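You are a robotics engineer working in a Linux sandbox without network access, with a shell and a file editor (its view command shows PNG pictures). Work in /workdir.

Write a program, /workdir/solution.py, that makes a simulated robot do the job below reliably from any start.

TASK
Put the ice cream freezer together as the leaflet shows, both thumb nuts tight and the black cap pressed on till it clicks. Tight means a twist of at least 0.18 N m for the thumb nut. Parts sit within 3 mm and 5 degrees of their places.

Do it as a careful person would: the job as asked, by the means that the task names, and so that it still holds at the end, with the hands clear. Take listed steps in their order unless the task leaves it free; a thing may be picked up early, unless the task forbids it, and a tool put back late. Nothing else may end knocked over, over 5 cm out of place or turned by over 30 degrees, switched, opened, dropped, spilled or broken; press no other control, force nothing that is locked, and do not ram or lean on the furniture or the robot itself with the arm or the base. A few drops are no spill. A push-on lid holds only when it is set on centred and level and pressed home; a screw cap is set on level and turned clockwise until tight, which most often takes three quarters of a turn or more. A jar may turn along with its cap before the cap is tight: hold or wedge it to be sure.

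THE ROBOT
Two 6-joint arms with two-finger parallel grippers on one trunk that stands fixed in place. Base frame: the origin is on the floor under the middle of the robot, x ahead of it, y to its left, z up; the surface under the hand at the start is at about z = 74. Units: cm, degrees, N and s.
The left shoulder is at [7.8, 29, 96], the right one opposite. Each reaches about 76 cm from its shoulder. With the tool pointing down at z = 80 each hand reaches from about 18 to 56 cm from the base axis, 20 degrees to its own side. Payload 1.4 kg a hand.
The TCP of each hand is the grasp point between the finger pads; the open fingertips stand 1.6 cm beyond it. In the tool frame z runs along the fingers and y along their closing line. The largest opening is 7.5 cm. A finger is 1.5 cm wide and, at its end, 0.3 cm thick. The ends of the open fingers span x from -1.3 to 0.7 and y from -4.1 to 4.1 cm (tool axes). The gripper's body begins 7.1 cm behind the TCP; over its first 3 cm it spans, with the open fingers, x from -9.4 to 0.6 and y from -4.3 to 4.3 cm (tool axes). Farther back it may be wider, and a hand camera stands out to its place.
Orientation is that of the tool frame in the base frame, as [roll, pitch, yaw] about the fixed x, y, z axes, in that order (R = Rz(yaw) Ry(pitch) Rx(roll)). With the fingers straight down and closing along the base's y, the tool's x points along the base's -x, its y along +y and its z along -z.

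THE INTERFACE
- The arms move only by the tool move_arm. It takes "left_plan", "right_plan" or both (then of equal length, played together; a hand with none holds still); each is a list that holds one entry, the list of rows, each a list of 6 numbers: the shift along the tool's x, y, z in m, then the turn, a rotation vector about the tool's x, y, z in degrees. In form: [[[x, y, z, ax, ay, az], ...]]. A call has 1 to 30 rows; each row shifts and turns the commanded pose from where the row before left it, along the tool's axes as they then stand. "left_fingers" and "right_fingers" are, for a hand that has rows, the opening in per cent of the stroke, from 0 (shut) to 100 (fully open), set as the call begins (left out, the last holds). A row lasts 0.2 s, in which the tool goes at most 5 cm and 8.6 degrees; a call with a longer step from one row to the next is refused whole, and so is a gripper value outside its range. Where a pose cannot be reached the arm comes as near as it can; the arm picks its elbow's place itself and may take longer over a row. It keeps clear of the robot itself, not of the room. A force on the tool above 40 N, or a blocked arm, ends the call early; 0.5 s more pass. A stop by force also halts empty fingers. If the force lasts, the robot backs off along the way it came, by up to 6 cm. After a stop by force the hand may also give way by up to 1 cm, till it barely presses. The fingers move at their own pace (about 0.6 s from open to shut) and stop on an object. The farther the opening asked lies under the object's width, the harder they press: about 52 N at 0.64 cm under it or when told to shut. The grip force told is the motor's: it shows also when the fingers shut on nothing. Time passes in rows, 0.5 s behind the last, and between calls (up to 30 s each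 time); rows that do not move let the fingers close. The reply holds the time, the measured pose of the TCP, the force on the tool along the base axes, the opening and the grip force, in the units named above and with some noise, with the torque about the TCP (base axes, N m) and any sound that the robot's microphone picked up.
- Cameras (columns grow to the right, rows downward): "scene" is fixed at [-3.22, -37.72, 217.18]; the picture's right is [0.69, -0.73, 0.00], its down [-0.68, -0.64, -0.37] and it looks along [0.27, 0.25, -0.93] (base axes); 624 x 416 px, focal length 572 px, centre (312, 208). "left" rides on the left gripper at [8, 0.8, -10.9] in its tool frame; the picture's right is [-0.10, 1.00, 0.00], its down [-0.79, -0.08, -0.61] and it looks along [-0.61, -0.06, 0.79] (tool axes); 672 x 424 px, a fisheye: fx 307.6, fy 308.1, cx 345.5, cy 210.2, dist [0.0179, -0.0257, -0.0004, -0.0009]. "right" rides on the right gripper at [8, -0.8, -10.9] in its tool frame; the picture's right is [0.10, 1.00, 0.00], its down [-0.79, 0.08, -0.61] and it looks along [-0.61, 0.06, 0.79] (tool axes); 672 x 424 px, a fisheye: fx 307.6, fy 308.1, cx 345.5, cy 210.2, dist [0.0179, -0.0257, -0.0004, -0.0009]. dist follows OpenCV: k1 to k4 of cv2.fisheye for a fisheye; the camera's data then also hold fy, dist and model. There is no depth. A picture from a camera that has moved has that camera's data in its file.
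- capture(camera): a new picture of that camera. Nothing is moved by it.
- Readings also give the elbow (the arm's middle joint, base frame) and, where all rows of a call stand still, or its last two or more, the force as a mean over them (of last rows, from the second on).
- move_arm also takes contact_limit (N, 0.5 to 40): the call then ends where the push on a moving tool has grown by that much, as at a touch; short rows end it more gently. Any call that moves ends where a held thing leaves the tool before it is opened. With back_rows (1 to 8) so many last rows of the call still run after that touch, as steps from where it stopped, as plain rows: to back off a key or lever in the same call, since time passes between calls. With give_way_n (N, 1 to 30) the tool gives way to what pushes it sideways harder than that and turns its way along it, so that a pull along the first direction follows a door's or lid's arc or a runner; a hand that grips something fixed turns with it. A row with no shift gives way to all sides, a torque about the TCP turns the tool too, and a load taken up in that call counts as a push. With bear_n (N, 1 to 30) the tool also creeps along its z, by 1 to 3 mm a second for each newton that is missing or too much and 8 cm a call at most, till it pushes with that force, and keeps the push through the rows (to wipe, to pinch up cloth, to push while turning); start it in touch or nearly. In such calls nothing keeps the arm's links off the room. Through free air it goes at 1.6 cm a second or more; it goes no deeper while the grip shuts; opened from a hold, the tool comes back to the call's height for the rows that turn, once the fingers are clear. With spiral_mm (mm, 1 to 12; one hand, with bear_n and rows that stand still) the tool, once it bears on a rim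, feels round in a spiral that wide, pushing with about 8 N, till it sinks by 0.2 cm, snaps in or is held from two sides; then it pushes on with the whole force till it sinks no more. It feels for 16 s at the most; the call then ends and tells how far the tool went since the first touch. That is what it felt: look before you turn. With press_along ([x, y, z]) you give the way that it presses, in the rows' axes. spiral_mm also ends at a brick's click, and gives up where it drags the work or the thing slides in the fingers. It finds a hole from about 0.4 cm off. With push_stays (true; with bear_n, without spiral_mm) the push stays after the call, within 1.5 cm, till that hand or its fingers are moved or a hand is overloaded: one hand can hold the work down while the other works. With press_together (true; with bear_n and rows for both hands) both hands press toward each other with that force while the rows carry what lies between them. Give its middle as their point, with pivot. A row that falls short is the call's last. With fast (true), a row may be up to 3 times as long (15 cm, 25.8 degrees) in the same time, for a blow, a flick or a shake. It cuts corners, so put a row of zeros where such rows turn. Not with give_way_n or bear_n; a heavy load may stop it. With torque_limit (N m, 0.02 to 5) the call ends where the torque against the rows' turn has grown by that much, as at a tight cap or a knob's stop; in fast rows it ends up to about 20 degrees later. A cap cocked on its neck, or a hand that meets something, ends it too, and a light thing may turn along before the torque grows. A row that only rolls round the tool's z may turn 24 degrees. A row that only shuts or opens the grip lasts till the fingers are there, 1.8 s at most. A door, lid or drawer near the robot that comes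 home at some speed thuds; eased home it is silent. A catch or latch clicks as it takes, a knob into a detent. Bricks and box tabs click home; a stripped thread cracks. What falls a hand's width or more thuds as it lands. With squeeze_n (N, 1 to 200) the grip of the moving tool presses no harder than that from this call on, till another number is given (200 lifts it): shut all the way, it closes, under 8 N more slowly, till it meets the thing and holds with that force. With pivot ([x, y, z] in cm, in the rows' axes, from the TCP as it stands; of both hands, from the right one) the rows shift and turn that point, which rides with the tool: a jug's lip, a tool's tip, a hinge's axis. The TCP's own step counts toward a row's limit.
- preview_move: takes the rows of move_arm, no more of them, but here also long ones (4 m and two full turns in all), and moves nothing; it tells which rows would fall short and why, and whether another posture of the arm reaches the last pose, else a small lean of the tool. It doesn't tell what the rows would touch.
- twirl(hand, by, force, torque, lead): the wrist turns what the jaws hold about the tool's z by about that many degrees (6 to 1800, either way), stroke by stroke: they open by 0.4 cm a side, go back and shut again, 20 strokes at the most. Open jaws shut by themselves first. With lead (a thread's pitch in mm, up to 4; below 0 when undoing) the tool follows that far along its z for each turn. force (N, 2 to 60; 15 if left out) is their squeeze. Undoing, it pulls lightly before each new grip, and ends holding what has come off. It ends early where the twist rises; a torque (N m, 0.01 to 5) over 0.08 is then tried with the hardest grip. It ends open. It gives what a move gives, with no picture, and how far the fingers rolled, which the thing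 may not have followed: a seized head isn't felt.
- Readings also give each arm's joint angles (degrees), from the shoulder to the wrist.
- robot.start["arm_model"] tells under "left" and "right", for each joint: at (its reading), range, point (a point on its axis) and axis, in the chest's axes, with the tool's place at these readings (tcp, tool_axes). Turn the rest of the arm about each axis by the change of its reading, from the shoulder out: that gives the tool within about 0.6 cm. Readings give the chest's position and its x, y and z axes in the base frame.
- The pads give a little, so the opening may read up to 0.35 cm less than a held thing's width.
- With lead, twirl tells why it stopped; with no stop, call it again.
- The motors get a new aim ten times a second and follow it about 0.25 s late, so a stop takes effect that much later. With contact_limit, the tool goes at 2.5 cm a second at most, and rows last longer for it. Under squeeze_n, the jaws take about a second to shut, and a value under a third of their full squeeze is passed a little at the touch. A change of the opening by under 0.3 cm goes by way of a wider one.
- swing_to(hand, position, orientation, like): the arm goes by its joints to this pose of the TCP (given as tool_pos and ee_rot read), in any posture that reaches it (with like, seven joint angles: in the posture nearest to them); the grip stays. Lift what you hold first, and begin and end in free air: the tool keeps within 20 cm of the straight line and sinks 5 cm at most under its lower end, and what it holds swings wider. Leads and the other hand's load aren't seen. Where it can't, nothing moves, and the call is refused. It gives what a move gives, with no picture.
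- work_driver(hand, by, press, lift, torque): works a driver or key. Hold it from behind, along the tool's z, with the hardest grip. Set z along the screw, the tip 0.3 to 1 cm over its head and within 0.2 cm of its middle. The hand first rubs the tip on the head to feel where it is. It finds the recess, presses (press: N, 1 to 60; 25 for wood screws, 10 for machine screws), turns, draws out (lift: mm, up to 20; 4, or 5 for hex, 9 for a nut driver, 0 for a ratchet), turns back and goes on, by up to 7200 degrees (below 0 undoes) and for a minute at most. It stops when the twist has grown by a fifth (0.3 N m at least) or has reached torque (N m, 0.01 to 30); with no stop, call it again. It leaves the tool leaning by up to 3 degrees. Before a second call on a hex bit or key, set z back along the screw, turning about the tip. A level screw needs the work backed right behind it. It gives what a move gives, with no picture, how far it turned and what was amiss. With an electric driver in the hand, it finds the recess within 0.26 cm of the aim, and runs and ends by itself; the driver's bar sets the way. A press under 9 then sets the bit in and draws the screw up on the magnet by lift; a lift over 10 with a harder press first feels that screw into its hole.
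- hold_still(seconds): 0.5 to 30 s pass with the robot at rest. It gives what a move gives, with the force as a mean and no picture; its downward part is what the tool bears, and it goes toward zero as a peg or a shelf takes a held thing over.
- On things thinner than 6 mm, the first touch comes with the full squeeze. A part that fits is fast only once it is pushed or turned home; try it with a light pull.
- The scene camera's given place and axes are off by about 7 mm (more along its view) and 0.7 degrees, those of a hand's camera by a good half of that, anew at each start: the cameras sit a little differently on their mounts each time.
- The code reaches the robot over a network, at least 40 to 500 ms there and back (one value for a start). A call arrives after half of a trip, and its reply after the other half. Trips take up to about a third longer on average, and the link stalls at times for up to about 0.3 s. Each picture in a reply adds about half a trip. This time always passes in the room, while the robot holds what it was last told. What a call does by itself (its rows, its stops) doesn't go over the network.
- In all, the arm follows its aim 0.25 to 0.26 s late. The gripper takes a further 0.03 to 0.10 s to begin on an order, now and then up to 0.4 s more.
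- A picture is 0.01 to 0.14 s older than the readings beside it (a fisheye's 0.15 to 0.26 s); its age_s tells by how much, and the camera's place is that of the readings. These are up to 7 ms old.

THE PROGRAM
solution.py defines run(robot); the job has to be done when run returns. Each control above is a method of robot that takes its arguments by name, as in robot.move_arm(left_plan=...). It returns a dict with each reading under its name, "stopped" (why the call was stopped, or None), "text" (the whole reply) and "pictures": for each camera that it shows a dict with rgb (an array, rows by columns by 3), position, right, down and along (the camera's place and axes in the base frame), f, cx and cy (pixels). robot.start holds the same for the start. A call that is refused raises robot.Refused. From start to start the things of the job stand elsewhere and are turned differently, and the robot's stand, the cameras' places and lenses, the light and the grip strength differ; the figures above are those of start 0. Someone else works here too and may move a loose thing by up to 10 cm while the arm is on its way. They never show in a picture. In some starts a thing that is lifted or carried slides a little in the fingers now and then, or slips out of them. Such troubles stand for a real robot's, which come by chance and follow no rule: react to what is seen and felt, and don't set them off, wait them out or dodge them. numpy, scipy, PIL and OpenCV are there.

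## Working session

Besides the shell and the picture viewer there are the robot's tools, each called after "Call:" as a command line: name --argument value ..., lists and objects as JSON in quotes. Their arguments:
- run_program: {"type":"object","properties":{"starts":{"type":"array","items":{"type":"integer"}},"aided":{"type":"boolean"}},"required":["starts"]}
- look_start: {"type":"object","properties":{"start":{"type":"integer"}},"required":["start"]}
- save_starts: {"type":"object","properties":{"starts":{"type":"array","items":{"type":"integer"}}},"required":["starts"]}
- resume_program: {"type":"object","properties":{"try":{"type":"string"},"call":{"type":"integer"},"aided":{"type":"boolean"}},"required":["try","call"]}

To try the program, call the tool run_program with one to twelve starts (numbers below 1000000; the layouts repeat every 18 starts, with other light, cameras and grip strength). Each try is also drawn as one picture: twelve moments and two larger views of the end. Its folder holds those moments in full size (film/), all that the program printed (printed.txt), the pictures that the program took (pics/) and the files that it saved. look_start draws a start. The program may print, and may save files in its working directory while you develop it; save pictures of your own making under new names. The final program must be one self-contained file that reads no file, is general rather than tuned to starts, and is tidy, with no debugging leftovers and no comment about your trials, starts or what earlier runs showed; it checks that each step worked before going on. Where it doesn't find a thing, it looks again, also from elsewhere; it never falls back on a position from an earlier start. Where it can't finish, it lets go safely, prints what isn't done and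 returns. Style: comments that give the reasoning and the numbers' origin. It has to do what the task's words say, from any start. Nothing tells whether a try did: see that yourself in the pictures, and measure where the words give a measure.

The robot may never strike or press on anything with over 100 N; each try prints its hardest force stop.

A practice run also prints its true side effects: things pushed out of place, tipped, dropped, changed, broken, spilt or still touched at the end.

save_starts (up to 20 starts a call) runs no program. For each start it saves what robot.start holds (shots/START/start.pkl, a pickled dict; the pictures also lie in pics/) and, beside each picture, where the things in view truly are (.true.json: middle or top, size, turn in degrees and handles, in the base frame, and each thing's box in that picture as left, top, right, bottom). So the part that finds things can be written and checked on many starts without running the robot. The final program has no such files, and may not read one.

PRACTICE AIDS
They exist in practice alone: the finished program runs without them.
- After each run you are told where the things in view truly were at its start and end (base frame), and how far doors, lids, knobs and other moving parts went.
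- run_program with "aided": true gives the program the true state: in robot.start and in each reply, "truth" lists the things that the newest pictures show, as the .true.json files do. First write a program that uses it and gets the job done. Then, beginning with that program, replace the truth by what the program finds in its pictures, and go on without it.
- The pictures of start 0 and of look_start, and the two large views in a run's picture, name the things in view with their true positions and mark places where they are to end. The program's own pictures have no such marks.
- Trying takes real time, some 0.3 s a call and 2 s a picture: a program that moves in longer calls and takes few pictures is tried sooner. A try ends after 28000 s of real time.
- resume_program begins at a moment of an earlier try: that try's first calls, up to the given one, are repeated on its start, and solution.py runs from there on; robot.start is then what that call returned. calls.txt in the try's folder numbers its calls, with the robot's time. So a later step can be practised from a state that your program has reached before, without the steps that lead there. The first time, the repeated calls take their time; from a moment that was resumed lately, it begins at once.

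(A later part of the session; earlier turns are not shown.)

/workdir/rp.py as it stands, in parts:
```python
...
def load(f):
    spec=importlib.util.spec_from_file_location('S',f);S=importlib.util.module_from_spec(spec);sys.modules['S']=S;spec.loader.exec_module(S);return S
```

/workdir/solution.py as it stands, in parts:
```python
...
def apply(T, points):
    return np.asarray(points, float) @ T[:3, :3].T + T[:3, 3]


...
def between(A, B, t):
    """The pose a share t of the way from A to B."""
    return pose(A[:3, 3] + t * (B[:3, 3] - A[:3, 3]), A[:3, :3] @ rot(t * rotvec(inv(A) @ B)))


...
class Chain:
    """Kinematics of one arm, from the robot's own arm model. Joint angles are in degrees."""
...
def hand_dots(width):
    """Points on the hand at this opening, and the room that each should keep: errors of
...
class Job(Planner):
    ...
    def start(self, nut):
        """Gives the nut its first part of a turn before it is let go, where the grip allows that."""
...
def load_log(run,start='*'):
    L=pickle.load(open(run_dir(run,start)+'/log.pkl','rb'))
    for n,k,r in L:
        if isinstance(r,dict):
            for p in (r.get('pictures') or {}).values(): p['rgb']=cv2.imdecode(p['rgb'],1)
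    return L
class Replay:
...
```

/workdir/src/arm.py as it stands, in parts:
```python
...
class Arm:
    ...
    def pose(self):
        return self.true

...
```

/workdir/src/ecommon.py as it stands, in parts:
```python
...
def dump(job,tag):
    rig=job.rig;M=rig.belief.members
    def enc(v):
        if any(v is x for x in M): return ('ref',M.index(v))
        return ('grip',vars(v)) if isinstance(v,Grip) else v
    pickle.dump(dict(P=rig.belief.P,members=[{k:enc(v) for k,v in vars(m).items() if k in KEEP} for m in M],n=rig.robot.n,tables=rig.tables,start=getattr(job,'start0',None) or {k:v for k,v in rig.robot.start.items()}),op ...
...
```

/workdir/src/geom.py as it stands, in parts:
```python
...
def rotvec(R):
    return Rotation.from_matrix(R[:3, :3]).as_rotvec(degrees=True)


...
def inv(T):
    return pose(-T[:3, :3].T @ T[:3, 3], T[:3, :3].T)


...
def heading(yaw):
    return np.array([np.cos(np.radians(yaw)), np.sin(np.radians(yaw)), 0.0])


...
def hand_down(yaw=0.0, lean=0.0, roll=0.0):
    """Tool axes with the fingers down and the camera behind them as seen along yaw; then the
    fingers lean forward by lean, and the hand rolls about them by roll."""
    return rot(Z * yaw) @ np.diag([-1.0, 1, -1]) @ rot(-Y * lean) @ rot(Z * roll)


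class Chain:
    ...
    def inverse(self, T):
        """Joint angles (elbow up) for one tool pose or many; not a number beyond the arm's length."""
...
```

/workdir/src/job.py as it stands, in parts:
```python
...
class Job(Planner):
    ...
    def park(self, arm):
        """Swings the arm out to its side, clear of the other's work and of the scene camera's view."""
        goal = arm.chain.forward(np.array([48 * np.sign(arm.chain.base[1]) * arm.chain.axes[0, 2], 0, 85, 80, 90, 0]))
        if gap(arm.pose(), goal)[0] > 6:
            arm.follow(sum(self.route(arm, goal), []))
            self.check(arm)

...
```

```bash
cd /workdir && cat rp.py t37.py | head -n 60; cat b.sh mk.sh; sed -n 1,156p src/geom.py
```

```text
"""replay: python3 rp.py FILE RUN START  (runs main on the log, dropping to a hook at the end)"""
import sys,os,importlib.util,traceback
def load(f):
    spec=importlib.util.spec_from_file_location('S',f);S=importlib.util.module_from_spec(spec);sys.modules['S']=S;spec.loader.exec_module(S);return S
from rp import load
S=load('solution.py');import numpy as np,pickle,glob
R=S.Replay(26,8);R.start=R.log[812][2]
job=S.restore(R,26,'cap7',8);arm=job.rig.left;cap=job.named('cap')
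hold,_=job.plan(cap,True)
a,d=job.route(arm,hold.tool@S.pose(-S.Z*4));print(len(a),len(d),[S.p6(arm.pose_at(q))[:3] for q in a[:4]])
./mk.sh geom vis belief parts search arm kinds find plan job devbase ecommon $1
#!/bin/bash
cd /workdir; for n in "$@"; do cat src/$n.py; echo; echo; done > solution.py; python3 -m py_compile solution.py
from collections import namedtuple
from copy import copy
from functools import cache, cached_property, partial

import cv2
import numpy as np
from scipy.spatial import ConvexHull, cKDTree
from scipy.spatial.transform import Rotation

X, Y, Z = np.eye(3)


def unit(v):
    return v / np.maximum(np.linalg.norm(v, axis=-1, keepdims=True), 1e-12)


def rot(vector):
    """Rotation matrix of a rotation vector in degrees."""
    return cv2.Rodrigues(np.radians(np.asarray(vector, float)))[0]


def rotvec(R):
    return Rotation.from_matrix(R[:3, :3]).as_rotvec(degrees=True)


def pose(p=(0, 0, 0), R=None):
    T = np.eye(4)
    T[:3, 3] = p
    if R is not None:
        T[:3, :3] = R
    return T


def inv(T):
    return pose(-T[:3, :3].T @ T[:3, 3], T[:3, :3].T)


def apply(T, points):
    return np.asarray(points, float) @ T[:3, :3].T + T[:3, 3]


def shifted(T, by):
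    return pose(by) @ T


def turned(T, vector, about):
    R = rot(vector)
    return pose(about - R @ about, R) @ T


def upright(p, yaw=0.0):
    return pose(p, rot(Z * yaw))


def yaw_of(T):
    return np.degrees(np.arctan2(T[1, 0], T[0, 0]))


def tilt_of(T):
    return np.degrees(np.arccos(np.clip(T[2, 2], -1, 1)))


def wrap(angle, period=360.0):
    return (angle + period / 2) % period - period / 2


def heading(yaw):
    return np.array([np.cos(np.radians(yaw)), np.sin(np.radians(yaw)), 0.0])


def between(A, B, t):
    """The pose a share t of the way from A to B."""
    return pose(A[:3, 3] + t * (B[:3, 3] - A[:3, 3]), A[:3, :3] @ rot(t * rotvec(inv(A) @ B)))


def gap(A, B):
    """Distance (cm) and angle (degrees) between two poses."""
    return np.linalg.norm(A[:3, 3] - B[:3, 3]), np.linalg.norm(rotvec(inv(A) @ B))


def hand_down(yaw=0.0, lean=0.0, roll=0.0):
    """Tool axes with the fingers down and the camera behind them as seen along yaw; then the
    fingers lean forward by lean, and the hand rolls about them by roll."""
    return rot(Z * yaw) @ np.diag([-1.0, 1, -1]) @ rot(-Y * lean) @ rot(Z * roll)


class Chain:
    """Kinematics of one arm, from the robot's own arm model. Joint angles are in degrees."""

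    def __init__(self, model, chest):
        used = [0, 1, 3, 4, 5, 6]  # the third entry of the model is no joint on this arm
        self.used = used
        self.points = np.array(model['point'])[used] + chest
        self.axes = unit(np.array(model['axis'])[used])
        self.at = np.array(model['at'])[used]
        self.tool = pose(np.array(model['tcp']) + chest, Rotation.from_matrix(np.array(model['tool_axes']).T).as_matrix())
        self.low, self.high = np.array(model['range'])[used].T
        # Restate the model in the posture with the upper arm upright and the fingers down.
        rest = np.array([0.0, 0, 90, 90, 90, 0])
        self.tool, self.points, self.axes = self.links(rest)
        self.axes, self.at = np.round(self.axes), rest
        self.tool[:3, :3] = np.round(self.tool[:3, :3])
        self.base = self.points[0]
        self.points[:, 1] = self.tool[1, 3] = self.base[1]
        self.wrist = apply(inv(self.tool), [self.points[5, 0], self.base[1], self.points[4, 2]])

    def links(self, q):
        """Tool pose, and a point and the direction of each joint's axis."""
        M, points, axes = np.eye(4), [], []
        for p, a, angle in zip(self.points, self.axes, q - self.at):
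            points.append(apply(M, p))
            axes.append(M[:3, :3] @ a)
            M = M @ turned(np.eye(4), a * angle, p)
        return M @ self.tool, np.array(points), np.array(axes)

    def forward(self, q):
        return self.links(q)[0]

    def inverse(self, T):
        """Joint angles (elbow up) for one tool pose or many; not a number beyond the arm's length."""
        x, y, z = np.moveaxis(T[..., :3, :3] @ self.wrist + T[..., :3, 3] - self.base, -1, 0)
        swing = np.arctan2(y, x)
        R, c, s = T[..., :3, :3] @ self.tool[:3, :3].T, np.cos(swing)[..., None], np.sin(swing)[..., None]
        ahead, across = c * R[..., 0, :] + s * R[..., 1, :], c * R[..., 1, :] - s * R[..., 0, :]
        pitch, side = np.arctan2(ahead[..., 2], R[..., 2, 2]), -np.arcsin(np.clip(across[..., 2], -1, 1))
        roll = np.arctan2(across[..., 0], across[..., 1])
        shoulder, elbow, knuckle, cross = (self.points[[1, 2, 3, 4]] - self.base)[:, [0, 2]]
        drop = knuckle[1] - cross[1]
        out, up = np.hypot(x, y) + drop * np.sin(pitch) - shoulder[0], z + drop * np.cos(pitch) - shoulder[1]
        upper, fore, d = np.linalg.norm(elbow - shoulder), np.linalg.norm(knuckle - elbow), np.hypot(out, up)
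        d = np.where((abs(upper - fore) < d) & (d < upper + fore), d, np.nan)
        lift = np.arctan2(out, up) - np.arccos((upper**2 + d**2 - fore**2) / (2 * upper * d))
        bend = np.arccos((d**2 - upper**2 - fore**2) / (2 * upper * fore)) - np.arctan2(*(knuckle - elbow))
        turns = [swing * self.axes[0, 2], lift, bend, pitch - lift - bend, side * self.axes[4, 0], roll * self.axes[5, 2]]
        return self.at + np.degrees(np.stack(turns, axis=-1))


def adjoint(T):
    """Restates a small motion (shift in cm, turn in rad) from the axes of T in those that T is given in."""
    A = np.zeros((6, 6))
    A[:3, :3] = A[3:, 3:] = T[:3, :3]
    A[:3, 3:] = np.cross(T[:3, 3], T[:3, :3].T).T
    return A


def nudge(motion):
    return pose(motion[:3], rot(np.degrees(motion[3:])))


def motion_of(T):
    return np.r_[T[:3, 3], np.radians(rotvec(T))]


def doubt(shift, turn):
    """Standard deviations of a pose, from cm and degrees (each one number or three)."""
    return np.r_[np.ones(3) * shift, np.radians(np.ones(3) * turn)]
```

```bash
cd /workdir && grep -h "would meet" runs/*/dbg.txt runs/*/printed.txt | sed 's/[0-9.]\+ cm/X/; s/# [0-9]*//; s/row [0-9]*/row/g' | sort | uniq -c | sort -rn | head -n 20; grep -l "would meet" runs/*/dbg.txt
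```

```text
     16     move_arm None {'right hand out of reach, approached as far as the arm can': "row (row: the arm would meet the robot's body; short by X and 0.0 degrees)"}
      9     move_arm None {'right hand out of reach, approached as far as the arm can': "row (row: the arm would meet the robot's body; short by X and 1.0 degrees)"}
      3     move_arm None {'right hand out of reach, approached as far as the arm can': "row (row: the arm would meet the robot's body; short by X and 2.0 degrees)"}
      1     move_arm None {'right hand out of reach, approached as far as the arm can': "row (row: the arm would meet the robot's body; short by X and 3.0 degrees)"}
      1     move_arm None {'left hand out of reach, approached as far as the arm can': 'row (row: the arm would meet the other arm; short by X and 3.0 degrees)'}
runs/029_start12/dbg.txt
```

```bash
cd /workdir && grep -l "would meet" runs/*/printed.txt; cat > t40.py <<'E'
from rp import load
S=load('solution.py');import numpy as np,pickle,glob
L=S.load_log(29,12)
for i in range(500,514):
    n,k,r=L[i]
    if n!='capture': print(i,n,{a:(len(b[0]) if 'plan' in a else b) for a,b in k.items()},r['right_tool_pos'],r['right_ee_rot'],r['right_joint angles'],r['right_elbow'],r['left_tool_pos'])
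    else: print(i,n,k)
print(L[508][2]['text'])
R=S.Replay(29,12);R.start=R.log[504][2] if R.log[504][0]!='capture' else R.log[503][2]
print(L[0][2]['arm_model']['right'])
E
python3 t40.py; ls runs/029_start12/state*
```

```text
runs/005_start2/printed.txt
runs/006_start2/printed.txt
500 capture {'camera': 'left'}
501 move_arm {'left_plan': 3} [23.7, -50.0, 106.4] [179.7, 13.1, 133.0] [-48.7, -0.5, 0.0, 84.9, 82.6, 89.3, -1.6] [7.21, -31.32, 122.4] [46.89, 7.48, 91.62]
502 move_arm {'left_plan': 2, 'squeeze_n': 200, 'left_fingers': 45.33333333333334} [23.68, -49.99, 106.38] [179.7, 13.1, 133.0] [-48.7, -0.6, 0.0, 84.9, 82.6, 89.3, -1.6] [7.21, -31.32, 122.4] [46.9, 7.51, 91.62]
503 move_arm {'left_plan': 5} [23.68, -49.99, 106.38] [179.7, 13.1, 133.0] [-48.7, -0.6, 0.0, 84.9, 82.6, 89.3, -1.6] [7.21, -31.32, 122.4] [46.26, 7.64, 95.13]
504 capture {'camera': 'left'}
505 move_arm {'left_plan': 25} [23.67, -49.98, 106.38] [179.7, 13.1, 133.0] [-48.7, -0.6, 0.0, 84.9, 82.6, 89.3, -1.6] [7.11, -31.3, 122.39] [24.26, 50.71, 106.75]
506 move_arm {'right_plan': 18, 'right_fingers': 65.33333333333334} [30.16, -26.96, 97.78] [179.7, 30.1, -179.2] [8.4, -24.8, 0.0, 126.7, 48.2, 93.4, 6.5] [-3.0, -31.3, 120.01] [24.25, 50.7, 106.75]
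507 capture {'camera': 'right'}
508 move_arm {'right_plan': 16} [31.3, -26.36, 80.55] [-180.0, 29.1, -178.5] [9.5, -2.6, 0.0, 154.1, -0.5, 93.9, 7.1] [6.78, -29.89, 122.4] [24.25, 50.69, 106.75]
509 move_arm {'right_plan': 3} [31.29, -26.36, 80.54] [-180.0, 29.1, -178.5] [9.5, -2.6, 0.0, 154.1, -0.5, 93.9, 7.1] [6.78, -29.89, 122.4] [24.25, 50.69, 106.75]
510 move_arm {'right_plan': 13, 'right_fingers': 65.33333333333334} [29.95, -26.78, 97.34] [-179.9, 30.0, -179.0] [9.3, -25.1, 0.0, 127.7, 47.6, 94.3, 7.3] [-3.11, -31.49, 119.89] [24.25, 50.68, 106.74]
511 capture {'camera': 'right'}
512 move_arm {'right_plan': 16} [31.16, -26.55, 80.31] [-179.3, 28.6, -178.6] [9.6, -2.0, 0.0, 154.1, -0.4, 94.6, 7.2] [7.11, -29.8, 122.41] [24.24, 50.68, 106.74]
513 move_arm {'right_plan': 3} [31.15, -26.55, 80.31] [-179.3, 28.6, -178.6] [9.6, -2.0, 0.0, 154.1, -0.4, 94.6, 7.2] [7.11, -29.8, 122.41] [24.24, 50.68, 106.74]
time: 1001.6
left_tool_pos: [24.25, 50.69, 106.75]
left_ee_rot: [179.7, 17.6, -132.7]
left_contact_force: [1.0, 1.0, 0.7]
left_ft_torque: [0.03, -0.01, 0.02]
left_gripper_width: 3.41
left_gripper_force: 0.0
left_joint angles: [-48.5, -2.6, 0.0, 86.4, 78.6, 89.9, -1.2]
left_elbow: [6.5, 30.6, 122.4]
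right_tool_pos: [31.3, -26.36, 80.55]
right_ee_rot: [-180.0, 29.1, -178.5]
right_contact_force: [1.2, -0.8, 3.0]
right_ft_torque: [-0.01, 0.04, 0.07]
right_gripper_width: 4.9
right_gripper_force: 0.0
right_joint angles: [9.5, -2.6, 0.0, 154.1, -0.5, 93.9, 7.1]
right_elbow: [6.78, -29.89, 122.4]
right hand out of reach, approached as far as the arm can: row 13 (row 13: the arm would meet the robot's body; short by 1.3 cm and 0.0 degrees)
right joints allow a turn about the tool's z of: [120.0, -130.0]
chest position: [0.0, 0.01, 96.0]
chest axes: [[1.0, 0.0, 0.0], [0.0, 1.0, 0.0], [0.0, 0.0, 1.0]]
{'at': [24.68, 5.13, 0.0, 93.41, 81.34, 89.62, 24.65], 'range': [[-148.0, 173.0], [-88.0, 118.0], [0.0, 0.0], [2.0, 175.0], [-88.0, 88.0], [2.0, 178.0], [-118.0, 118.0]], 'point': [[6.0, -30.0, -4.09], [7.82, -29.16, 0.0], [7.82, -29.16, 0.0], [9.96, -28.18, 26.29], [32.78, -17.69, 28.59], [36.39, -16.03, 21.2], [32.8, -17.66, 17.66]], 'axis': [[0.0, 0.0, 1.0], [-0.4176, 0.9086, 0.0], [0.0, 0.0, 0.0], [-0.4176, 0.9086, 0.0], [-0.4176, 0.9086, 0.0], [-0.9086, -0.4176, -0.0021], [-0.0009, 0.007, -1.0]], 'slides': [False, False, False, False, False, False, False], 'tcp': [28.38, -17.57, 4.56], 'tool_axes': [[-1.0, -0.0007, 0.0009], [-0.0007, 1.0, 0.007], [-0.0009, 0.007, -1.0]]}
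runs/029_start12/state_begun.pkl
runs/029_start12/state_bridge3.pkl
runs/029_start12/state_bridge_over.pkl
runs/029_start12/state_canister0.pkl
runs/029_start12/state_canister_over.pkl
runs/029_start12/state_cap7.pkl
runs/029_start12/state_crank6.pkl
runs/029_start12/state_crank_over.pkl
runs/029_start12/state_dasher1.pkl
runs/029_start12/state_dasher_over.pkl
runs/029_start12/state_lid2.pkl
runs/029_start12/state_lid_over.pkl
runs/029_start12/state_nut4.pkl
runs/029_start12/state_nut5.pkl
runs/029_start12/state_nut_over.pkl
```

```bash
cd /workdir && cat > src/e12.py <<'E'
def main(robot,start):
    job=Job(robot);rig=job.rig;out=[]
    for arm in rig.arms: job.park(arm)
    for arm in rig.arms[1:]:
        for swing in range(-60,91,15):
            for lean in (-20,0,16,32,48):
                for z in (75.5,82,92):
                    for yaw in (0,-70,70):
                        d=heading(swing)
                        poses=[pose(np.r_[arm.chain.base[:2],0]+d*r+Z*z,hand_down(swing+yaw,lean)) for r in np.arange(44,10,-1.25)]
                        qs=[arm.chain.inverse(T) for T in poses]
                        keep=[i for i,q in enumerate(qs) if not np.isnan(q).any() and (np.minimum(q-arm.chain.low,arm.chain.high-q)>1).all()]
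                        if len(keep)<2: continue
                        poses=[poses[i] for i in keep];qs=[qs[i] for i in keep]
                        P=[arm.aim]+poses
                        rows=[[float(v) for v in (*s[:3,3]/100,*rotvec(s))] for s in (inv(A)@B for A,B in zip(P,P[1:]))]
                        try: r=robot.r.preview_move(**{arm.side+'_plan':[rows]})
                        except robot.Refused as e: print('refused',e);continue
                        out.append((arm.side,swing,lean,z,yaw,poses,qs,r['text']))
                        if len(out)<6: print(r)
    pickle.dump(out,open('prev.pkl','wb'))
E
./b.sh e12
```

```text
(no output)
```

Call:
run_program --starts '[12]' --aided true

```text
start 12: the program ran to its end; ended at 82 s after 497 calls; force stops 0; side effects: none; picture: runs/030_start12/film.png
truly, at the start (base frame, cm): freezer pail middle [47.2, 7.8, 81.9], turned 92.0 degrees; cream canister middle [41.8, 31.2, 79.6], turned -95.0 degrees; dasher middle [28.0, 19.8, 81.9], turned -132.0 degrees; canister lid middle [42.1, 43.6, 75.2], turned -32.0 degrees; bridge middle [42.4, -25.3, 75.7], turned -78.0 degrees; crank middle [31.8, 4.7, 76.5], turned 124.0 degrees; thumb nut middle [26.3, -18.4, 74.7], turned 45.0 degrees; thumb nut middle [54.7, -7.5, 74.7], turned -172.0 degrees; crank cap middle [32.0, -26.7, 74.9], turned -7.0 degrees; bridge rest middle [42.4, -25.3, 74.6], turned -78.0 degrees
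truly, at the end (base frame, cm): freezer pail middle [47.2, 7.8, 81.9], turned 92.0 degrees; cream canister middle [41.8, 31.2, 79.6], turned -95.0 degrees; dasher middle [28.0, 19.8, 81.9], turned -132.0 degrees; canister lid middle [42.1, 43.6, 75.2], turned -32.0 degrees; bridge middle [42.4, -25.3, 75.7], turned -78.0 degrees; crank middle [31.8, 4.7, 76.5], turned 124.0 degrees; thumb nut middle [26.3, -18.4, 74.7], turned 45.0 degrees; thumb nut middle [54.7, -7.5, 74.7], turned -172.0 degrees; crank cap middle [32.0, -26.7, 74.9], turned -7.0 degrees
```

```bash
cd /workdir && head -c 2500 runs/030_start12/dbg.txt; cat > t41.py <<'E'
import pickle,re,numpy as np
O=pickle.load(open('runs/030_start12/prev.pkl','rb'))
print(len(O))
import collections
c=collections.Counter()
for o in O:
    for m in re.findall(r"row \d+: ([^;,]*)",o[-1]): c[re.sub(r'[-\d.]+','N',m)]+=1
print(c.most_common(10))
print(O[200][-1])
E
python3 t41.py
```

```text
{'stopped': None, 'text': "right hand would fall short: row 22, 23, 24, 25 (row 22: the arm would meet the robot's body; short by 0.6 cm and 0.0 degrees; no clear posture reaches the last pose from here)", 'right hand would fall short': "row 22, 23, 24, 25 (row 22: the arm would meet the robot's body; short by 0.6 cm and 0.0 degrees; no clear posture reaches the last pose from here)", 'truth': [{'name': 'freezer pail', 'centre': [47.2, 7.8, 81.9], 'size': [22.6, 17.2, 15.9], 'yaw': 92.0, 'tilt': 0, 'foot_top_z': [74.0, 89.9]}, {'name': 'cream canister', 'centre': [41.8, 31.2, 79.6], 'size': [8.0, 8.0, 11.2], 'yaw': -95.0, 'tilt': 0, 'foot_top_z': [74.0, 85.2]}, {'name': 'dasher', 'centre': [28.0, 19.8, 81.9], 'size': [7.0, 7.0, 15.8], 'yaw': -132.0, 'tilt': 0, 'foot_top_z': [74.0, 89.8]}, {'name': 'canister lid', 'centre': [42.1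, 43.6, 75.2], 'size': [8.5, 8.5, 2.4], 'yaw': -32.0, 'tilt': 0, 'foot_top_z': [74.0, 76.3]}, {'name': 'bridge', 'centre': [42.4, -25.3, 75.7], 'size': [22.6, 3.0, 0.9], 'yaw': -78.0, 'tilt': 0, 'foot_top_z': [75.2, 76.1]}, {'name': 'crank', 'centre': [31.8, 4.7, 76.5], 'size': [8.0, 2.2, 5.0], 'yaw': 124.0, 'tilt': 0, 'foot_top_z': [74.0, 79.0]}, {'name': 'thumb nut', 'centre': [26.3, -18.4, 74.7], 'size': [2.8, 2.8, 1.5], 'yaw': 45.0, 'tilt': 0, 'foot_top_z': [74.0, 75.5]}, {'name': 'thumb nut', 'centre': [54.7, -7.5, 74.7], 'size': [2.8, 2.8, 1.5], 'yaw': -172.0, 'tilt': 0, 'foot_top_z': [74.0, 75.5]}, {'name': 'crank cap', 'centre': [32.0, -26.7, 74.9], 'size': [1.9, 1.9, 1.8], 'yaw': -7.0, 'tilt': 0, 'foot_top_z': [74.0, 75.8]}, {'name': 'bridge rest', 'centre': [42.4, -25.3, 74.6], 'size': [14.0, 5.0, 1.2], 'yaw': -78.0, 'tilt': 0, 'foot_top_z': [74.0, 75.2]}], 'pictures': {}}
{'stopped': None, 'text': "right hand would fall short: row 22, 23, 24, 25, 26, 27, 28 (row 22: the arm would meet the robot's body; short by 1.2 cm and 0.0 degrees; no clear posture reaches the last pose from here)", 'right hand would fall short': "row 22, 23, 24, 25, 26, 27, 28 (row 22: the arm would meet the robot's body; short by 1.2 cm and 0.0 degrees; no clear posture reaches the last pose from here)", 'truth': [{'name': 'freezer pail', 'centre': [47.2, 7.8, 81.9], 'size': [22.6, 17.2, 15.9], 'yaw': 92.0, 'tilt': 0, 'foot_top_z': [74.0, 89.9]}, {'name': 'cream canister', 'centre': [41.8, 31.2, 79.6], 'size': [8.0, 8.0, 11.2], 'yaw': -95.0, 'tilt': 0, 'foot_top_z': [74.0, 85.2]}, {'name': 'dasher', 'centre': [28.0, 19.8, 81.9], 'size': [7.0, 7.0, 15495
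[("the arm would meet the robot's body", 432), ('joint N at its end (N is at the shoulder)', 25), ('joint N', 3)]
right hand would fall short: row 23, 24, 25, 26, 27 (row 23: the arm would meet the robot's body; short by 0.5 cm and 0.0 degrees; no clear posture reaches the last pose from here)
```

```bash
cd /workdir && cat > t41.py <<'E'
import pickle,re,numpy as np
from rp import load
S=load('solution.py')
L=S.load_log(29,12);st=L[0][2];ch=S.Chain(st['arm_model']['right'],np.array(st['chest position']))
O=pickle.load(open('runs/030_start12/prev.pkl','rb'))
D=[]
for side,swing,lean,z,yaw,poses,qs,t in O:
    m=re.search(r"\(row (\d+): ([^;]*); short by ([\d.]+)",t)
    if m and 'body' in m[2]:
        i=int(m[1])-1
        if i==0: D.append((swing,lean,z,yaw,None,None));continue
        T=S.between(poses[i],poses[i-1],min(1,float(m[3])/1.25));q=ch.inverse(T)
        D.append((swing,lean,z,yaw,T,q))
for yaw in (0,70,-70):
  for z in (75.5,82,92):
    for lean in (-20,0,16,32,48):
        row=[d for d in D if d[1:4]==(lean,z,yaw)]
        print(yaw,z,lean,' '.join(f"{d[0]}:" + ('first' if d[4] is None else f"r{np.linalg.norm(d[4][:2,3]-ch.base[:2]):.1f}/e{d[5][2]:.0f}") for d in row))
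pickle.dump(D,open('/tmp/D.pkl','wb'))
print(ch.points,ch.base)
E
python3 t41.py
```

```text
0 75.5 -20 -60:r14.6/e136 -45:r15.2/e134 -30:r14.6/e136 -15:r11.5/e144 15:r11.5/e144 30:r14.6/e136 45:r19.8/e122 60:r30.3/e90 75:first 90:first
0 75.5 0 -60:r18.9/e144 -45:r17.4/e148 -30:r16.2/e151 -15:r14.9/e154 0:r14.6/e155 15:r14.5/e155 30:r16.2/e151 45:r21.5/e138 60:r32.4/e108 75:first 90:first
0 75.5 16 -60:r28.7/e137 -45:r29.6/e135 -30:r26.3/e143 -15:r24.3/e148 0:r23.8/e149 15:r24.0/e148 30:r25.2/e145 45:r27.8/e139 60:r34.0/e123 75:first 90:first
0 75.5 32 -60:r30.6/e149 -45:r31.5/e147 -30:r28.2/e155 -15:r26.4/e159 0:r25.8/e160 15:r26.1/e160 30:r27.3/e157 45:r29.9/e151 60:r35.9/e136 75:first 90:first
0 75.5 48 -60:r28.9/e167 -45:r29.3/e166 45:r27.8/e170 60:first 75:first 90:first
0 82 -20 -60:r15.2/e132 -45:r16.4/e129 -30:r15.3/e132 -15:r13.0/e137 0:r12.4/e139 15:r13.0/e137 30:r15.6/e131 45:r20.0/e120 60:r29.6/e90 75:first 90:first
0 82 0 -60:r16.5/e145 -45:r16.8/e144 -30:r16.8/e144 -15:r16.8/e144 0:r16.8/e144 15:r16.9/e144 30:r16.8/e144 45:r20.8/e135 60:r31.1/e109 75:first 90:first
0 82 16 -60:r17.8/e156 -45:r17.8/e156 -30:r17.8/e156 -15:r17.8/e156 0:r17.8/e156 15:r17.8/e156 30:r17.8/e156 45:r22.1/e147 60:r32.3/e123 75:first 90:first
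0 82 32 -60:r24.5/e158 -45:r22.7/e161 -30:r21.0/e164 -15:r20.1/e166 0:r19.5/e167 15:r19.5/e167 30:r20.1/e166 45:r23.8/e159 60:r34.0/e137 75:first 90:first
0 82 48 -60:r31.5/e159 -45:r32.6/e156 -30:r29.0/e164 -15:r27.2/e168 0:r26.5/e169 15:r26.8/e169 30:r28.1/e166 45:r30.9/e160 60:r37.4/e145 75:first 90:first
0 92 -20 
0 92 0 -60:r13.3/e135 -45:r13.2/e135 -30:r13.3/e135 -15:r13.2/e135 0:r13.4/e135 15:r13.3/e135 30:r13.4/e135 45:r13.2/e135 60:r13.5/e134 75:r13.3/e135 90:r13.2/e135
0 92 16 -60:r17.8/e138 -45:r17.8/e138 -30:r17.8/e138 -15:r18.1/e137 0:r18.1/e137 15:r17.8/e138 30:r18.0/e137 45:r18.0/e137 60:r18.1/e137 75:r18.1/e137 90:r18.1/e137
0 92 32 -60:r22.0/e144 -45:r22.0/e144 -30:r22.0/e144 -15:r22.0/e144 0:r22.0/e144 15:r22.0/e144 30:r22.0/e144 45:r21.9/e144 60:r22.0/e144 75:r22.0/e144 90:r22.0/e144
0 92 48 -60:r22.8/e157 -45:r22.8/e157 -30:r22.8/e157 -15:r22.8/e157 0:r22.8/e157 15:r22.8/e157 30:r22.8/e157 45:r22.8/e157 60:r22.8/e157 75:r22.8/e157 90:r22.8/e157
70 75.5 -20 -60:r21.4/e133 -45:r17.3/e142 -30:r15.5/e146 -15:r15.3/e147 0:r15.9/e145 15:r17.1/e143 30:r20.9/e134 45:r28.3/e115 60:r43.0/e64 90:first
70 75.5 0 -60:r22.5/e142 -45:r19.5/e149 -30:r17.3/e154 -15:r16.4/e156 0:r16.5/e156 15:r17.3/e154 30:r20.9/e146 45:r28.2/e127 60:r42.1/e85 90:first
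70 75.5 16 -60:r22.5/e148 -45:r21.4/e150 -30:r18.9/e156 -15:r17.6/e159 0:r17.0/e161 15:r17.4/e160 30:r20.5/e153 45:r27.1/e137 60:r39.7/e102
70 75.5 32 -60:r22.5/e151 -45:r23.3/e149 -30:r20.1/e156 -15:r18.4/e159 0:r17.6/e161 15:r17.6/e161 30:r20.1/e156 45:r25.8/e143 60:r36.5/e116
70 75.5 48 -60:r22.5/e148 -45:r24.0/e146 -30:r21.0/e151 -15:r19.0/e154 0:r17.8/e156 15:r17.6/e157 30:r19.5/e154 45:r23.8/e146 60:r32.8/e127
70 82 -20 -60:r21.5/e130 -45:r18.8/e136 -30:r16.0/e142 -15:r15.1/e144 0:r15.2/e144 15:r16.5/e141 30:r21.4/e131 45:r29.3/e111 60:first 90:first
70 82 0 -60:r21.5/e139 -45:r19.0/e145 -30:r16.8/e149 -15:r15.9/e151 0:r15.9/e151 15:r16.4/e150 30:r19.5/e144 45:r25.1/e131 60:r36.5/e100
70 82 16 -60:r21.5/e145 -45:r20.2/e147 -30:r17.7/e152 -15:r16.5/e155 0:r16.2/e155 15:r16.8/e154 30:r18.4/e151 45:r23.2/e141 60:r32.8/e118
70 82 32 -60:r21.5/e147 -45:r22.2/e146 -30:r19.0/e152 -15:r17.6/e155 0:r17.0/e156 15:r17.1/e155 30:r18.0/e154 45:r22.2/e146 60:r31.1/e127
70 82 48 -60:r21.5/e147 -45:r24.0/e142 -30:r21.1/e147 -15:r19.0/e151 0:r17.8/e152 15:r17.7/e152 30:r18.2/e152 45:r21.2/e147 60:r29.3/e132
70 92 -20 -60:r11.1/e137 -45:r11.2/e137 -30:r11.2/e137 -15:r11.2/e137 0:r11.1/e137 15:r11.3/e137 30:r11.2/e137 45:r11.1/e137 60:r11.2/e137
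70 92 0 -60:r12.4/e139 -45:r12.4/e139 -30:r12.3/e139 -15:r12.4/e139 0:r12.5/e139 15:r12.4/e139 30:r12.4/e139 45:r12.4/e139 60:r12.5/e139
70 92 16 -60:r13.3/e141 -45:r13.2/e141 -30:r13.2/e141 -15:r13.2/e141 0:r13.2/e141 15:r13.2/e141 30:r13.4/e141 45:r13.3/e141 60:r13.3/e141
70 92 32 -60:r13.8/e142 -45:r13.9/e142 -30:r13.7/e142 -15:r13.7/e142 0:r13.9/e142 15:r13.8/e142 30:r13.9/e142 45:r13.8/e142 60:r13.9/e142
70 92 48 
-70 75.5 -20 -60:r18.9/e139 -45:r21.4/e133 -30:r20.1/e136 -15:r17.2/e142 0:r15.9/e145 15:r15.2/e147 30:r15.3/e147 45:r17.1/e143 60:r21.4/e133 75:r39.5/e80 90:first
-70 75.5 0 -60:r20.5/e146 -45:r22.7/e141 -30:r20.1/e148 -15:r17.3/e154 0:r16.4/e156 15:r16.4/e156 30:r17.1/e154 45:r19.0/e150 60:r24.0/e138 75:first 90:first
-70 75.5 16 -60:r22.1/e149 -45:r22.5/e148 -30:r20.1/e154 -15:r17.5/e160 0:r17.1/e160 15:r20.2/e153 30:r25.1/e142 45:r32.4/e123 60:first 75:first 90:first
-70 75.5 32 -60:r23.7/e148 -45:r22.5/e151 -30:r20.1/e156 -15:r17.6/e161 0:r17.7/e161 15:r21.4/e153 30:r26.8/e141 45:r35.1/e120 60:first 75:first 90:first
-70 75.5 48 -60:r24.3/e145 -45:r22.7/e148 -30:r19.6/e153 -15:r17.8/e156 0:r18.2/e156 15:r19.7/e153 30:r24.8/e144 45:r32.7/e127 60:first 75:first 90:first
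-70 82 -20 -60:r19.5/e135 -45:r21.4/e130 -30:r19.0/e136 -15:r16.5/e141 0:r15.2/e144 15:r15.1/e144 30:r16.1/e142 45:r18.6/e137 60:r24.6/e123 75:first 90:first
-70 82 0 -60:r20.1/e142 -45:r21.8/e139 -30:r19.0/e145 -15:r16.5/e150 0:r15.9/e151 15:r15.9/e151 30:r16.8/e149 45:r18.9/e145 60:r24.0/e134 75:r43.9/e73 90:first
-70 82 16 -60:r21.1/e146 -45:r21.5/e145 -30:r18.6/e151 -15:r16.8/e154 0:r16.4/e155 15:r16.5/e155 30:r17.7/e152 45:r20.2/e147 60:r26.2/e134 75:first 90:first
-70 82 32 -60:r22.4/e146 -45:r21.5/e147 -30:r18.2/e153 -15:r17.1/e155 0:r17.0/e156 15:r17.6/e155 30:r19.0/e152 45:r22.1/e146 60:r28.7/e132 75:first 90:first
-70 82 48 -60:r24.0/e142 -45:r21.4/e147 -30:r18.3/e152 -15:r17.7/e152 0:r17.8/e152 15:r22.0/e146 30:r27.5/e136 45:r36.3/e116 60:first 75:first 90:first
-70 92 -20 -60:r11.1/e137 -45:r11.3/e137 -30:r11.3/e137 -15:r11.3/e137 0:r11.4/e137 15:r11.3/e137 30:r11.4/e137 45:r11.3/e137 60:r11.3/e137 75:r11.3/e137
-70 92 0 -60:r12.4/e139 -45:r12.4/e139 -30:r12.4/e139 -15:r12.4/e139 0:r12.4/e139 15:r12.4/e139 30:r12.4/e139 45:r12.4/e139 60:r12.4/e139 75:r12.4/e139 90:r37.6/e83
-70 92 16 -60:r13.0/e141 -45:r13.2/e141 -30:r13.2/e141 -15:r13.2/e141 0:r13.2/e141 15:r13.2/e141 30:r13.0/e141 45:r13.2/e141 60:r13.2/e141 75:r13.1/e141 90:first
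-70 92 32 -60:r13.6/e142 -45:r13.5/e142 -30:r13.5/e142 -15:r13.5/e142 0:r13.6/e142 15:r13.5/e142 30:r13.5/e142 45:r13.5/e142 60:r13.7/e142 75:r13.4/e142 90:first
-70 92 48 75:r32.3/e114 90:first
[[  6.   -29.99  91.91]
 [  8.   -29.99  96.  ]
 [  8.   -29.99 122.4 ]
 [ 32.49 -29.99 128.4 ]
 [ 36.45 -29.99 121.  ]
 [ 32.5  -29.99 117.47]] [  6.   -29.99  91.91]
```

```bash
cd /workdir && cat > t42.py <<'E'
import pickle,re,numpy as np
from rp import load
S=load('solution.py')
L=S.load_log(29,12);st=L[0][2];ch=S.Chain(st['arm_model']['right'],np.array(st['chest position']))
D=[d for d in pickle.load(open('/tmp/D.pkl','rb')) if d[4] is not None]
dots=S.hand_dots(7.5)[0]
from scipy.optimize import least_squares
def dist(P,p):
    a,b,c,r=p
    d=np.c_[P[:,0]-a,np.abs(P[:,1])-c,P[:,2]-b]
    box=np.linalg.norm(np.maximum(d,0),axis=1)+np.minimum(d.max(axis=1),0)
    foot=np.hypot(P[:,0]-6,np.abs(P[:,1])-30)-r+np.maximum(0,84-P[:,2])
    return box.min(),foot.min()
PP=[S.apply(d[4],dots) for d in D]
f=lambda p:[min(dist(P,p)) for P in PP]
r=least_squares(f,[16,84,42,6],loss='soft_l1',f_scale=0.5);print(r.x,np.percentile(r.fun,[0,5,25,50,75,95,100]))
for d,P,e in sorted(zip(D,PP,r.fun),key=lambda t:-t[2])[:25]: print(d[:4],np.array(dist(P,r.x)),d[4][:3,3],d[5])
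E
python3 t42.py; grep -h "chest position" runs/029*/printed.txt | head -3; python3 - <<'E'
import pickle,glob
for f in sorted(glob.glob('/workdir/shots/*/start.pkl')):
    s=pickle.load(open(f,'rb'));print(f,s['chest position'],s['arm_model']['left']['point'][0],s['left_tool_pos'])
E
```

```text
[16.35 85.64 43.26  6.29] [-4.24 -2.09 -0.64  0.11  0.27  1.09  4.8 ]
(75, 48, 92, -70) [ 4.8  16.95] [14.36  1.21 92.  ] [ 91.92   9.   113.94  53.65 137.91  85.4 ]
(90, 0, 92, -70) [4.76 9.61] [ 6.    7.61 92.  ] [83.95 27.82 83.49 68.69 90.   63.95]
(45, 48, 75.5, 70) [ 1.88 11.19] [ 22.86 -13.13  75.5 ] [ 21.79  23.31 145.97  14.28  42.1  -94.79]
(60, 48, 75.5, 70) [ 1.82 19.88] [22.38 -1.63 75.5 ] [ 43.32  32.7  127.12  16.5   42.11 -85.04]
(45, 32, 75.5, 70) [ 1.5  13.06] [ 24.21 -11.78  75.5 ] [ 33.76  19.35 143.31  11.9   58.42 -79.7 ]
(-30, 32, 75.5, -70) [1.46 7.6 ] [ 23.41 -40.04  75.5 ] [-15.43  11.41 155.72   9.48 121.84  83.6 ]
(30, 32, 75.5, 70) [1.43 7.61] [ 23.41 -19.94  75.5 ] [ 15.43  11.41 155.72   9.48  58.16 -83.6 ]
(-45, 48, 75.5, -70) [ 1.33 10.1 ] [ 22.05 -46.04  75.5 ] [-20.58  22.28 148.1   14.52 137.81  96.59]
(-30, 48, 75.5, -70) [1.32 7.13] [ 22.97 -39.79  75.5 ] [ -1.63  19.82 153.43  15.93 137.33 102.4 ]
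(30, -20, 82, 70) [ 1.29 10.02] [ 24.49 -19.32  82.  ] [ 50.5   18.06 130.51  44.73 105.07 -47.73]
(60, 32, 75.5, 70) [ 1.27 22.71] [24.25  1.62 75.5 ] [ 52.18  34.5  116.38  21.62  58.8  -75.71]
(30, 16, 75.5, 70) [1.27 8.41] [ 23.8  -19.72  75.5 ] [ 29.08  11.14 152.56  10.95  74.9  -70.21]
(-30, 16, 75.5, -70) [1.24 7.95] [ 23.41 -40.04  75.5 ] [-29.06  10.39 153.6   10.66 105.1   70.23]
(30, 48, 75.5, 70) [1.24 7.04] [ 22.89 -20.24  75.5 ] [   1.48   19.75  153.59   16.     42.7  -102.62]
(45, 16, 75.5, 70) [ 1.23 14.92] [ 25.16 -10.83  75.5 ] [ 44.31  21.34 136.85  16.39  74.92 -69.98]
(30, 0, 75.5, 70) [1.15 9.66] [ 24.06 -19.57  75.5 ] [ 40.5   17.26 145.74  16.99  90.   -59.5 ]
(45, -20, 82, 70) [ 1.15 17.86] [26.72 -9.27 82.  ] [ 60.79  30.67 110.57  50.78 106.11 -52.5 ]
(45, 0, 75.5, 70) [ 1.12 17.05] [ 25.98 -10.01  75.5 ] [ 52.92  27.99 127.42  24.59  90.   -62.08]
(30, 0, 82, 70) [1.09 7.28] [ 22.89 -20.24  82.  ] [ 41.15   0.46 143.75  35.79  90.   -58.85]
(45, 0, 82, 70) [ 1.09 12.85] [ 23.75 -12.24  82.  ] [ 53.85  11.55 131.08  37.36  90.   -61.15]
(60, 0, 82, 70) [ 1.05 17.8 ] [24.23  1.58 82.  ] [ 66.23  32.38 100.47  47.15  90.   -63.77]
(60, 16, 75.5, 70) [ 1.03 18.87] [25.85  4.39 75.5 ] [ 59.53  40.89 101.91  31.72  74.94 -69.75]
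(-30, 0, 75.5, -70) [0.95 8.9 ] [ 23.41 -40.04  75.5 ] [-40.85  16.16 147.51  16.33  90.    59.15]
(-60, 48, 75.5, 70) [0.91 9.87] [ 17.25 -49.48  75.5 ] [-84.65  22.1  148.46  14.58  42.21 -96.92]
(60, 0, 75.5, 70) [ 0.83 15.87] [27.05  6.47 75.5 ] [ 65.43  50.45  85.07  44.48  90.   -64.57]
/workdir/shots/0/start.pkl [0.0, -0.01, 95.99] [6.0, 30.0, -4.09] [29.97, 14.48, 100.62]
/workdir/shots/1/start.pkl [-0.01, -0.01, 96.01] [6.0, 30.0, -4.09] [33.5, 25.0, 100.6]
/workdir/shots/10/start.pkl [-0.01, 0.01, 96.0] [6.0, 30.0, -4.09] [23.74, 49.08, 100.47]
/workdir/shots/11/start.pkl [0.0, -0.01, 96.01] [6.0, 30.0, -4.09] [30.76, 24.94, 100.57]
/workdir/shots/12/start.pkl [0.0, 0.01, 96.0] [6.0, 30.0, -4.09] [28.3, 42.89, 100.3]
/workdir/shots/13/start.pkl [-0.0, -0.01, 96.01] [6.0, 30.0, -4.09] [25.42, 47.03, 100.4]
/workdir/shots/14/start.pkl [0.01, 0.0, 95.99] [6.0, 30.0, -4.09] [32.48, 22.63, 100.63]
/workdir/shots/16/start.pkl [-0.0, -0.01, 95.99] [6.0, 30.0, -4.09] [32.64, 22.36, 100.54]
/workdir/shots/17/start.pkl [0.0, 0.0, 96.0] [6.0, 30.0, -4.09] [30.17, 14.7, 100.6]
/workdir/shots/2/start.pkl [-0.01, 0.01, 96.0] [6.0, 30.0, -4.09] [29.23, 16.02, 100.62]
/workdir/shots/3/start.pkl [0.01, -0.01, 95.99] [6.0, 30.0, -4.09] [30.51, 39.33, 100.52]
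/workdir/shots/4/start.pkl [0.0, -0.02, 96.0] [6.0, 30.0, -4.09] [31.48, 24.05, 100.64]
/workdir/shots/5/start.pkl [0.0, -0.01, 96.0] [6.0, 30.0, -4.09] [27.42, 28.51, 100.54]
/workdir/shots/6/start.pkl [0.02, -0.01, 96.0] [6.0, 30.0, -4.09] [34.3, 25.75, 100.49]
/workdir/shots/7/start.pkl [0.0, -0.01, 96.0] [6.0, 30.0, -4.09] [30.69, 13.22, 100.65]
/workdir/shots/8/start.pkl [0.02, 0.01, 95.99] [6.0, 30.0, -4.09] [31.22, 24.29, 100.6]
/workdir/shots/9/start.pkl [-0.0, -0.01, 96.01] [6.0, 30.0, -4.09] [28.48, 26.77, 100.55]
```

```bash
cd /workdir && cat > t43.py <<'E'
import pickle,re,numpy as np
from rp import load
S=load('solution.py')
O=pickle.load(open('runs/030_start12/prev.pkl','rb'))
A=[];B=[]
for side,swing,lean,z,yaw,poses,qs,t in O:
    m=re.search(r"\(row (\d+): ([^;]*); short by ([\d.]+)",t)
    i=int(m[1])-1 if m else len(poses)
    A+=[((swing,lean,z,yaw),T) for T in poses[:i]]
    if m and 'body' in m[2] and i>0: B.append(((swing,lean,z,yaw),poses[i]))
dots=S.hand_dots(7.5)[0][::2]
def dist(P,p):
    a,b,c,r=p
    box=np.max([P[:,0]-a,np.abs(P[:,1])-c,P[:,2]-b],axis=0)
    foot=np.hypot(P[:,0]-6,np.abs(P[:,1])-30)-r
    return min(box.min(),foot.min())
PA=[S.apply(T,dots) for _,T in A];PB=[S.apply(T,dots) for _,T in B]
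old=lambda P:np.maximum(P[:,0]-13.5,P[:,2]-97).min()
print('old',np.mean([old(P)<0.8 for P in PA]),np.mean([old(P)>0.8 for P in PB]))
for p in [(16.4,84.5,43,6.3),(17,84.5,44,6.5),(17,84,44,6.5),(16.5,84,43,6.5),(16.5,83.5,43,6.5),(17,85.5,44,6.5)]:
    db=np.array([dist(P,p) for P in PB]);da=np.array([dist(P,p) for P in PA])
    print(p,'allowed but excluded',np.mean(da<0.8),'forbidden but passed',np.mean(db>0.8),np.mean(db>0),db.max(),[B[i][0] for i in np.argsort(-db)[:6]])
E
python3 t43.py
```

```text
old 0.21754807692307693 0.29581151832460734
(16.4, 84.5, 43, 6.3) allowed but excluded 0.05516826923076923 forbidden but passed 0.034031413612565446 0.21727748691099477 5.942631169138139 [(75, 48, 92, -70), (90, 0, 92, -70), (45, 32, 75.5, 70), (60, 32, 75.5, 70), (60, 48, 75.5, 70), (45, 48, 75.5, 70)]
(17, 84.5, 44, 6.5) allowed but excluded 0.07584134615384615 forbidden but passed 0.015706806282722512 0.08115183246073299 5.942631169138139 [(75, 48, 92, -70), (90, 0, 92, -70), (45, 32, 75.5, 70), (45, -20, 82, 70), (-60, 32, 82, 0), (60, 32, 75.5, 70)]
(17, 84, 44, 6.5) allowed but excluded 0.07319711538461539 forbidden but passed 0.02617801047120419 0.112565445026178 6.442631169138139 [(75, 48, 92, -70), (90, 0, 92, -70), (-60, 32, 82, 0), (45, -20, 82, 70), (45, 32, 75.5, 70), (60, 0, 82, 70)]
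(16.5, 84, 43, 6.5) allowed but excluded 0.056971153846153845 forbidden but passed 0.049738219895287955 0.2198952879581152 6.442631169138139 [(75, 48, 92, -70), (90, 0, 92, -70), (45, 32, 75.5, 70), (45, -20, 82, 70), (-60, 32, 82, 0), (60, 32, 75.5, 70)]
(16.5, 83.5, 43, 6.5) allowed but excluded 0.05552884615384615 forbidden but passed 0.07329842931937172 0.23298429319371727 6.942631169138139 [(75, 48, 92, -70), (90, 0, 92, -70), (-60, 32, 82, 0), (45, -20, 82, 70), (45, 32, 75.5, 70), (60, 0, 82, 70)]
(17, 85.5, 44, 6.5) allowed but excluded 0.09639423076923077 forbidden but passed 0.007853403141361256 0.041884816753926704 4.942631169138139 [(75, 48, 92, -70), (90, 0, 92, -70), (45, 32, 75.5, 70), (60, 32, 75.5, 70), (60, 48, 75.5, 70), (45, 48, 75.5, 70)]
```

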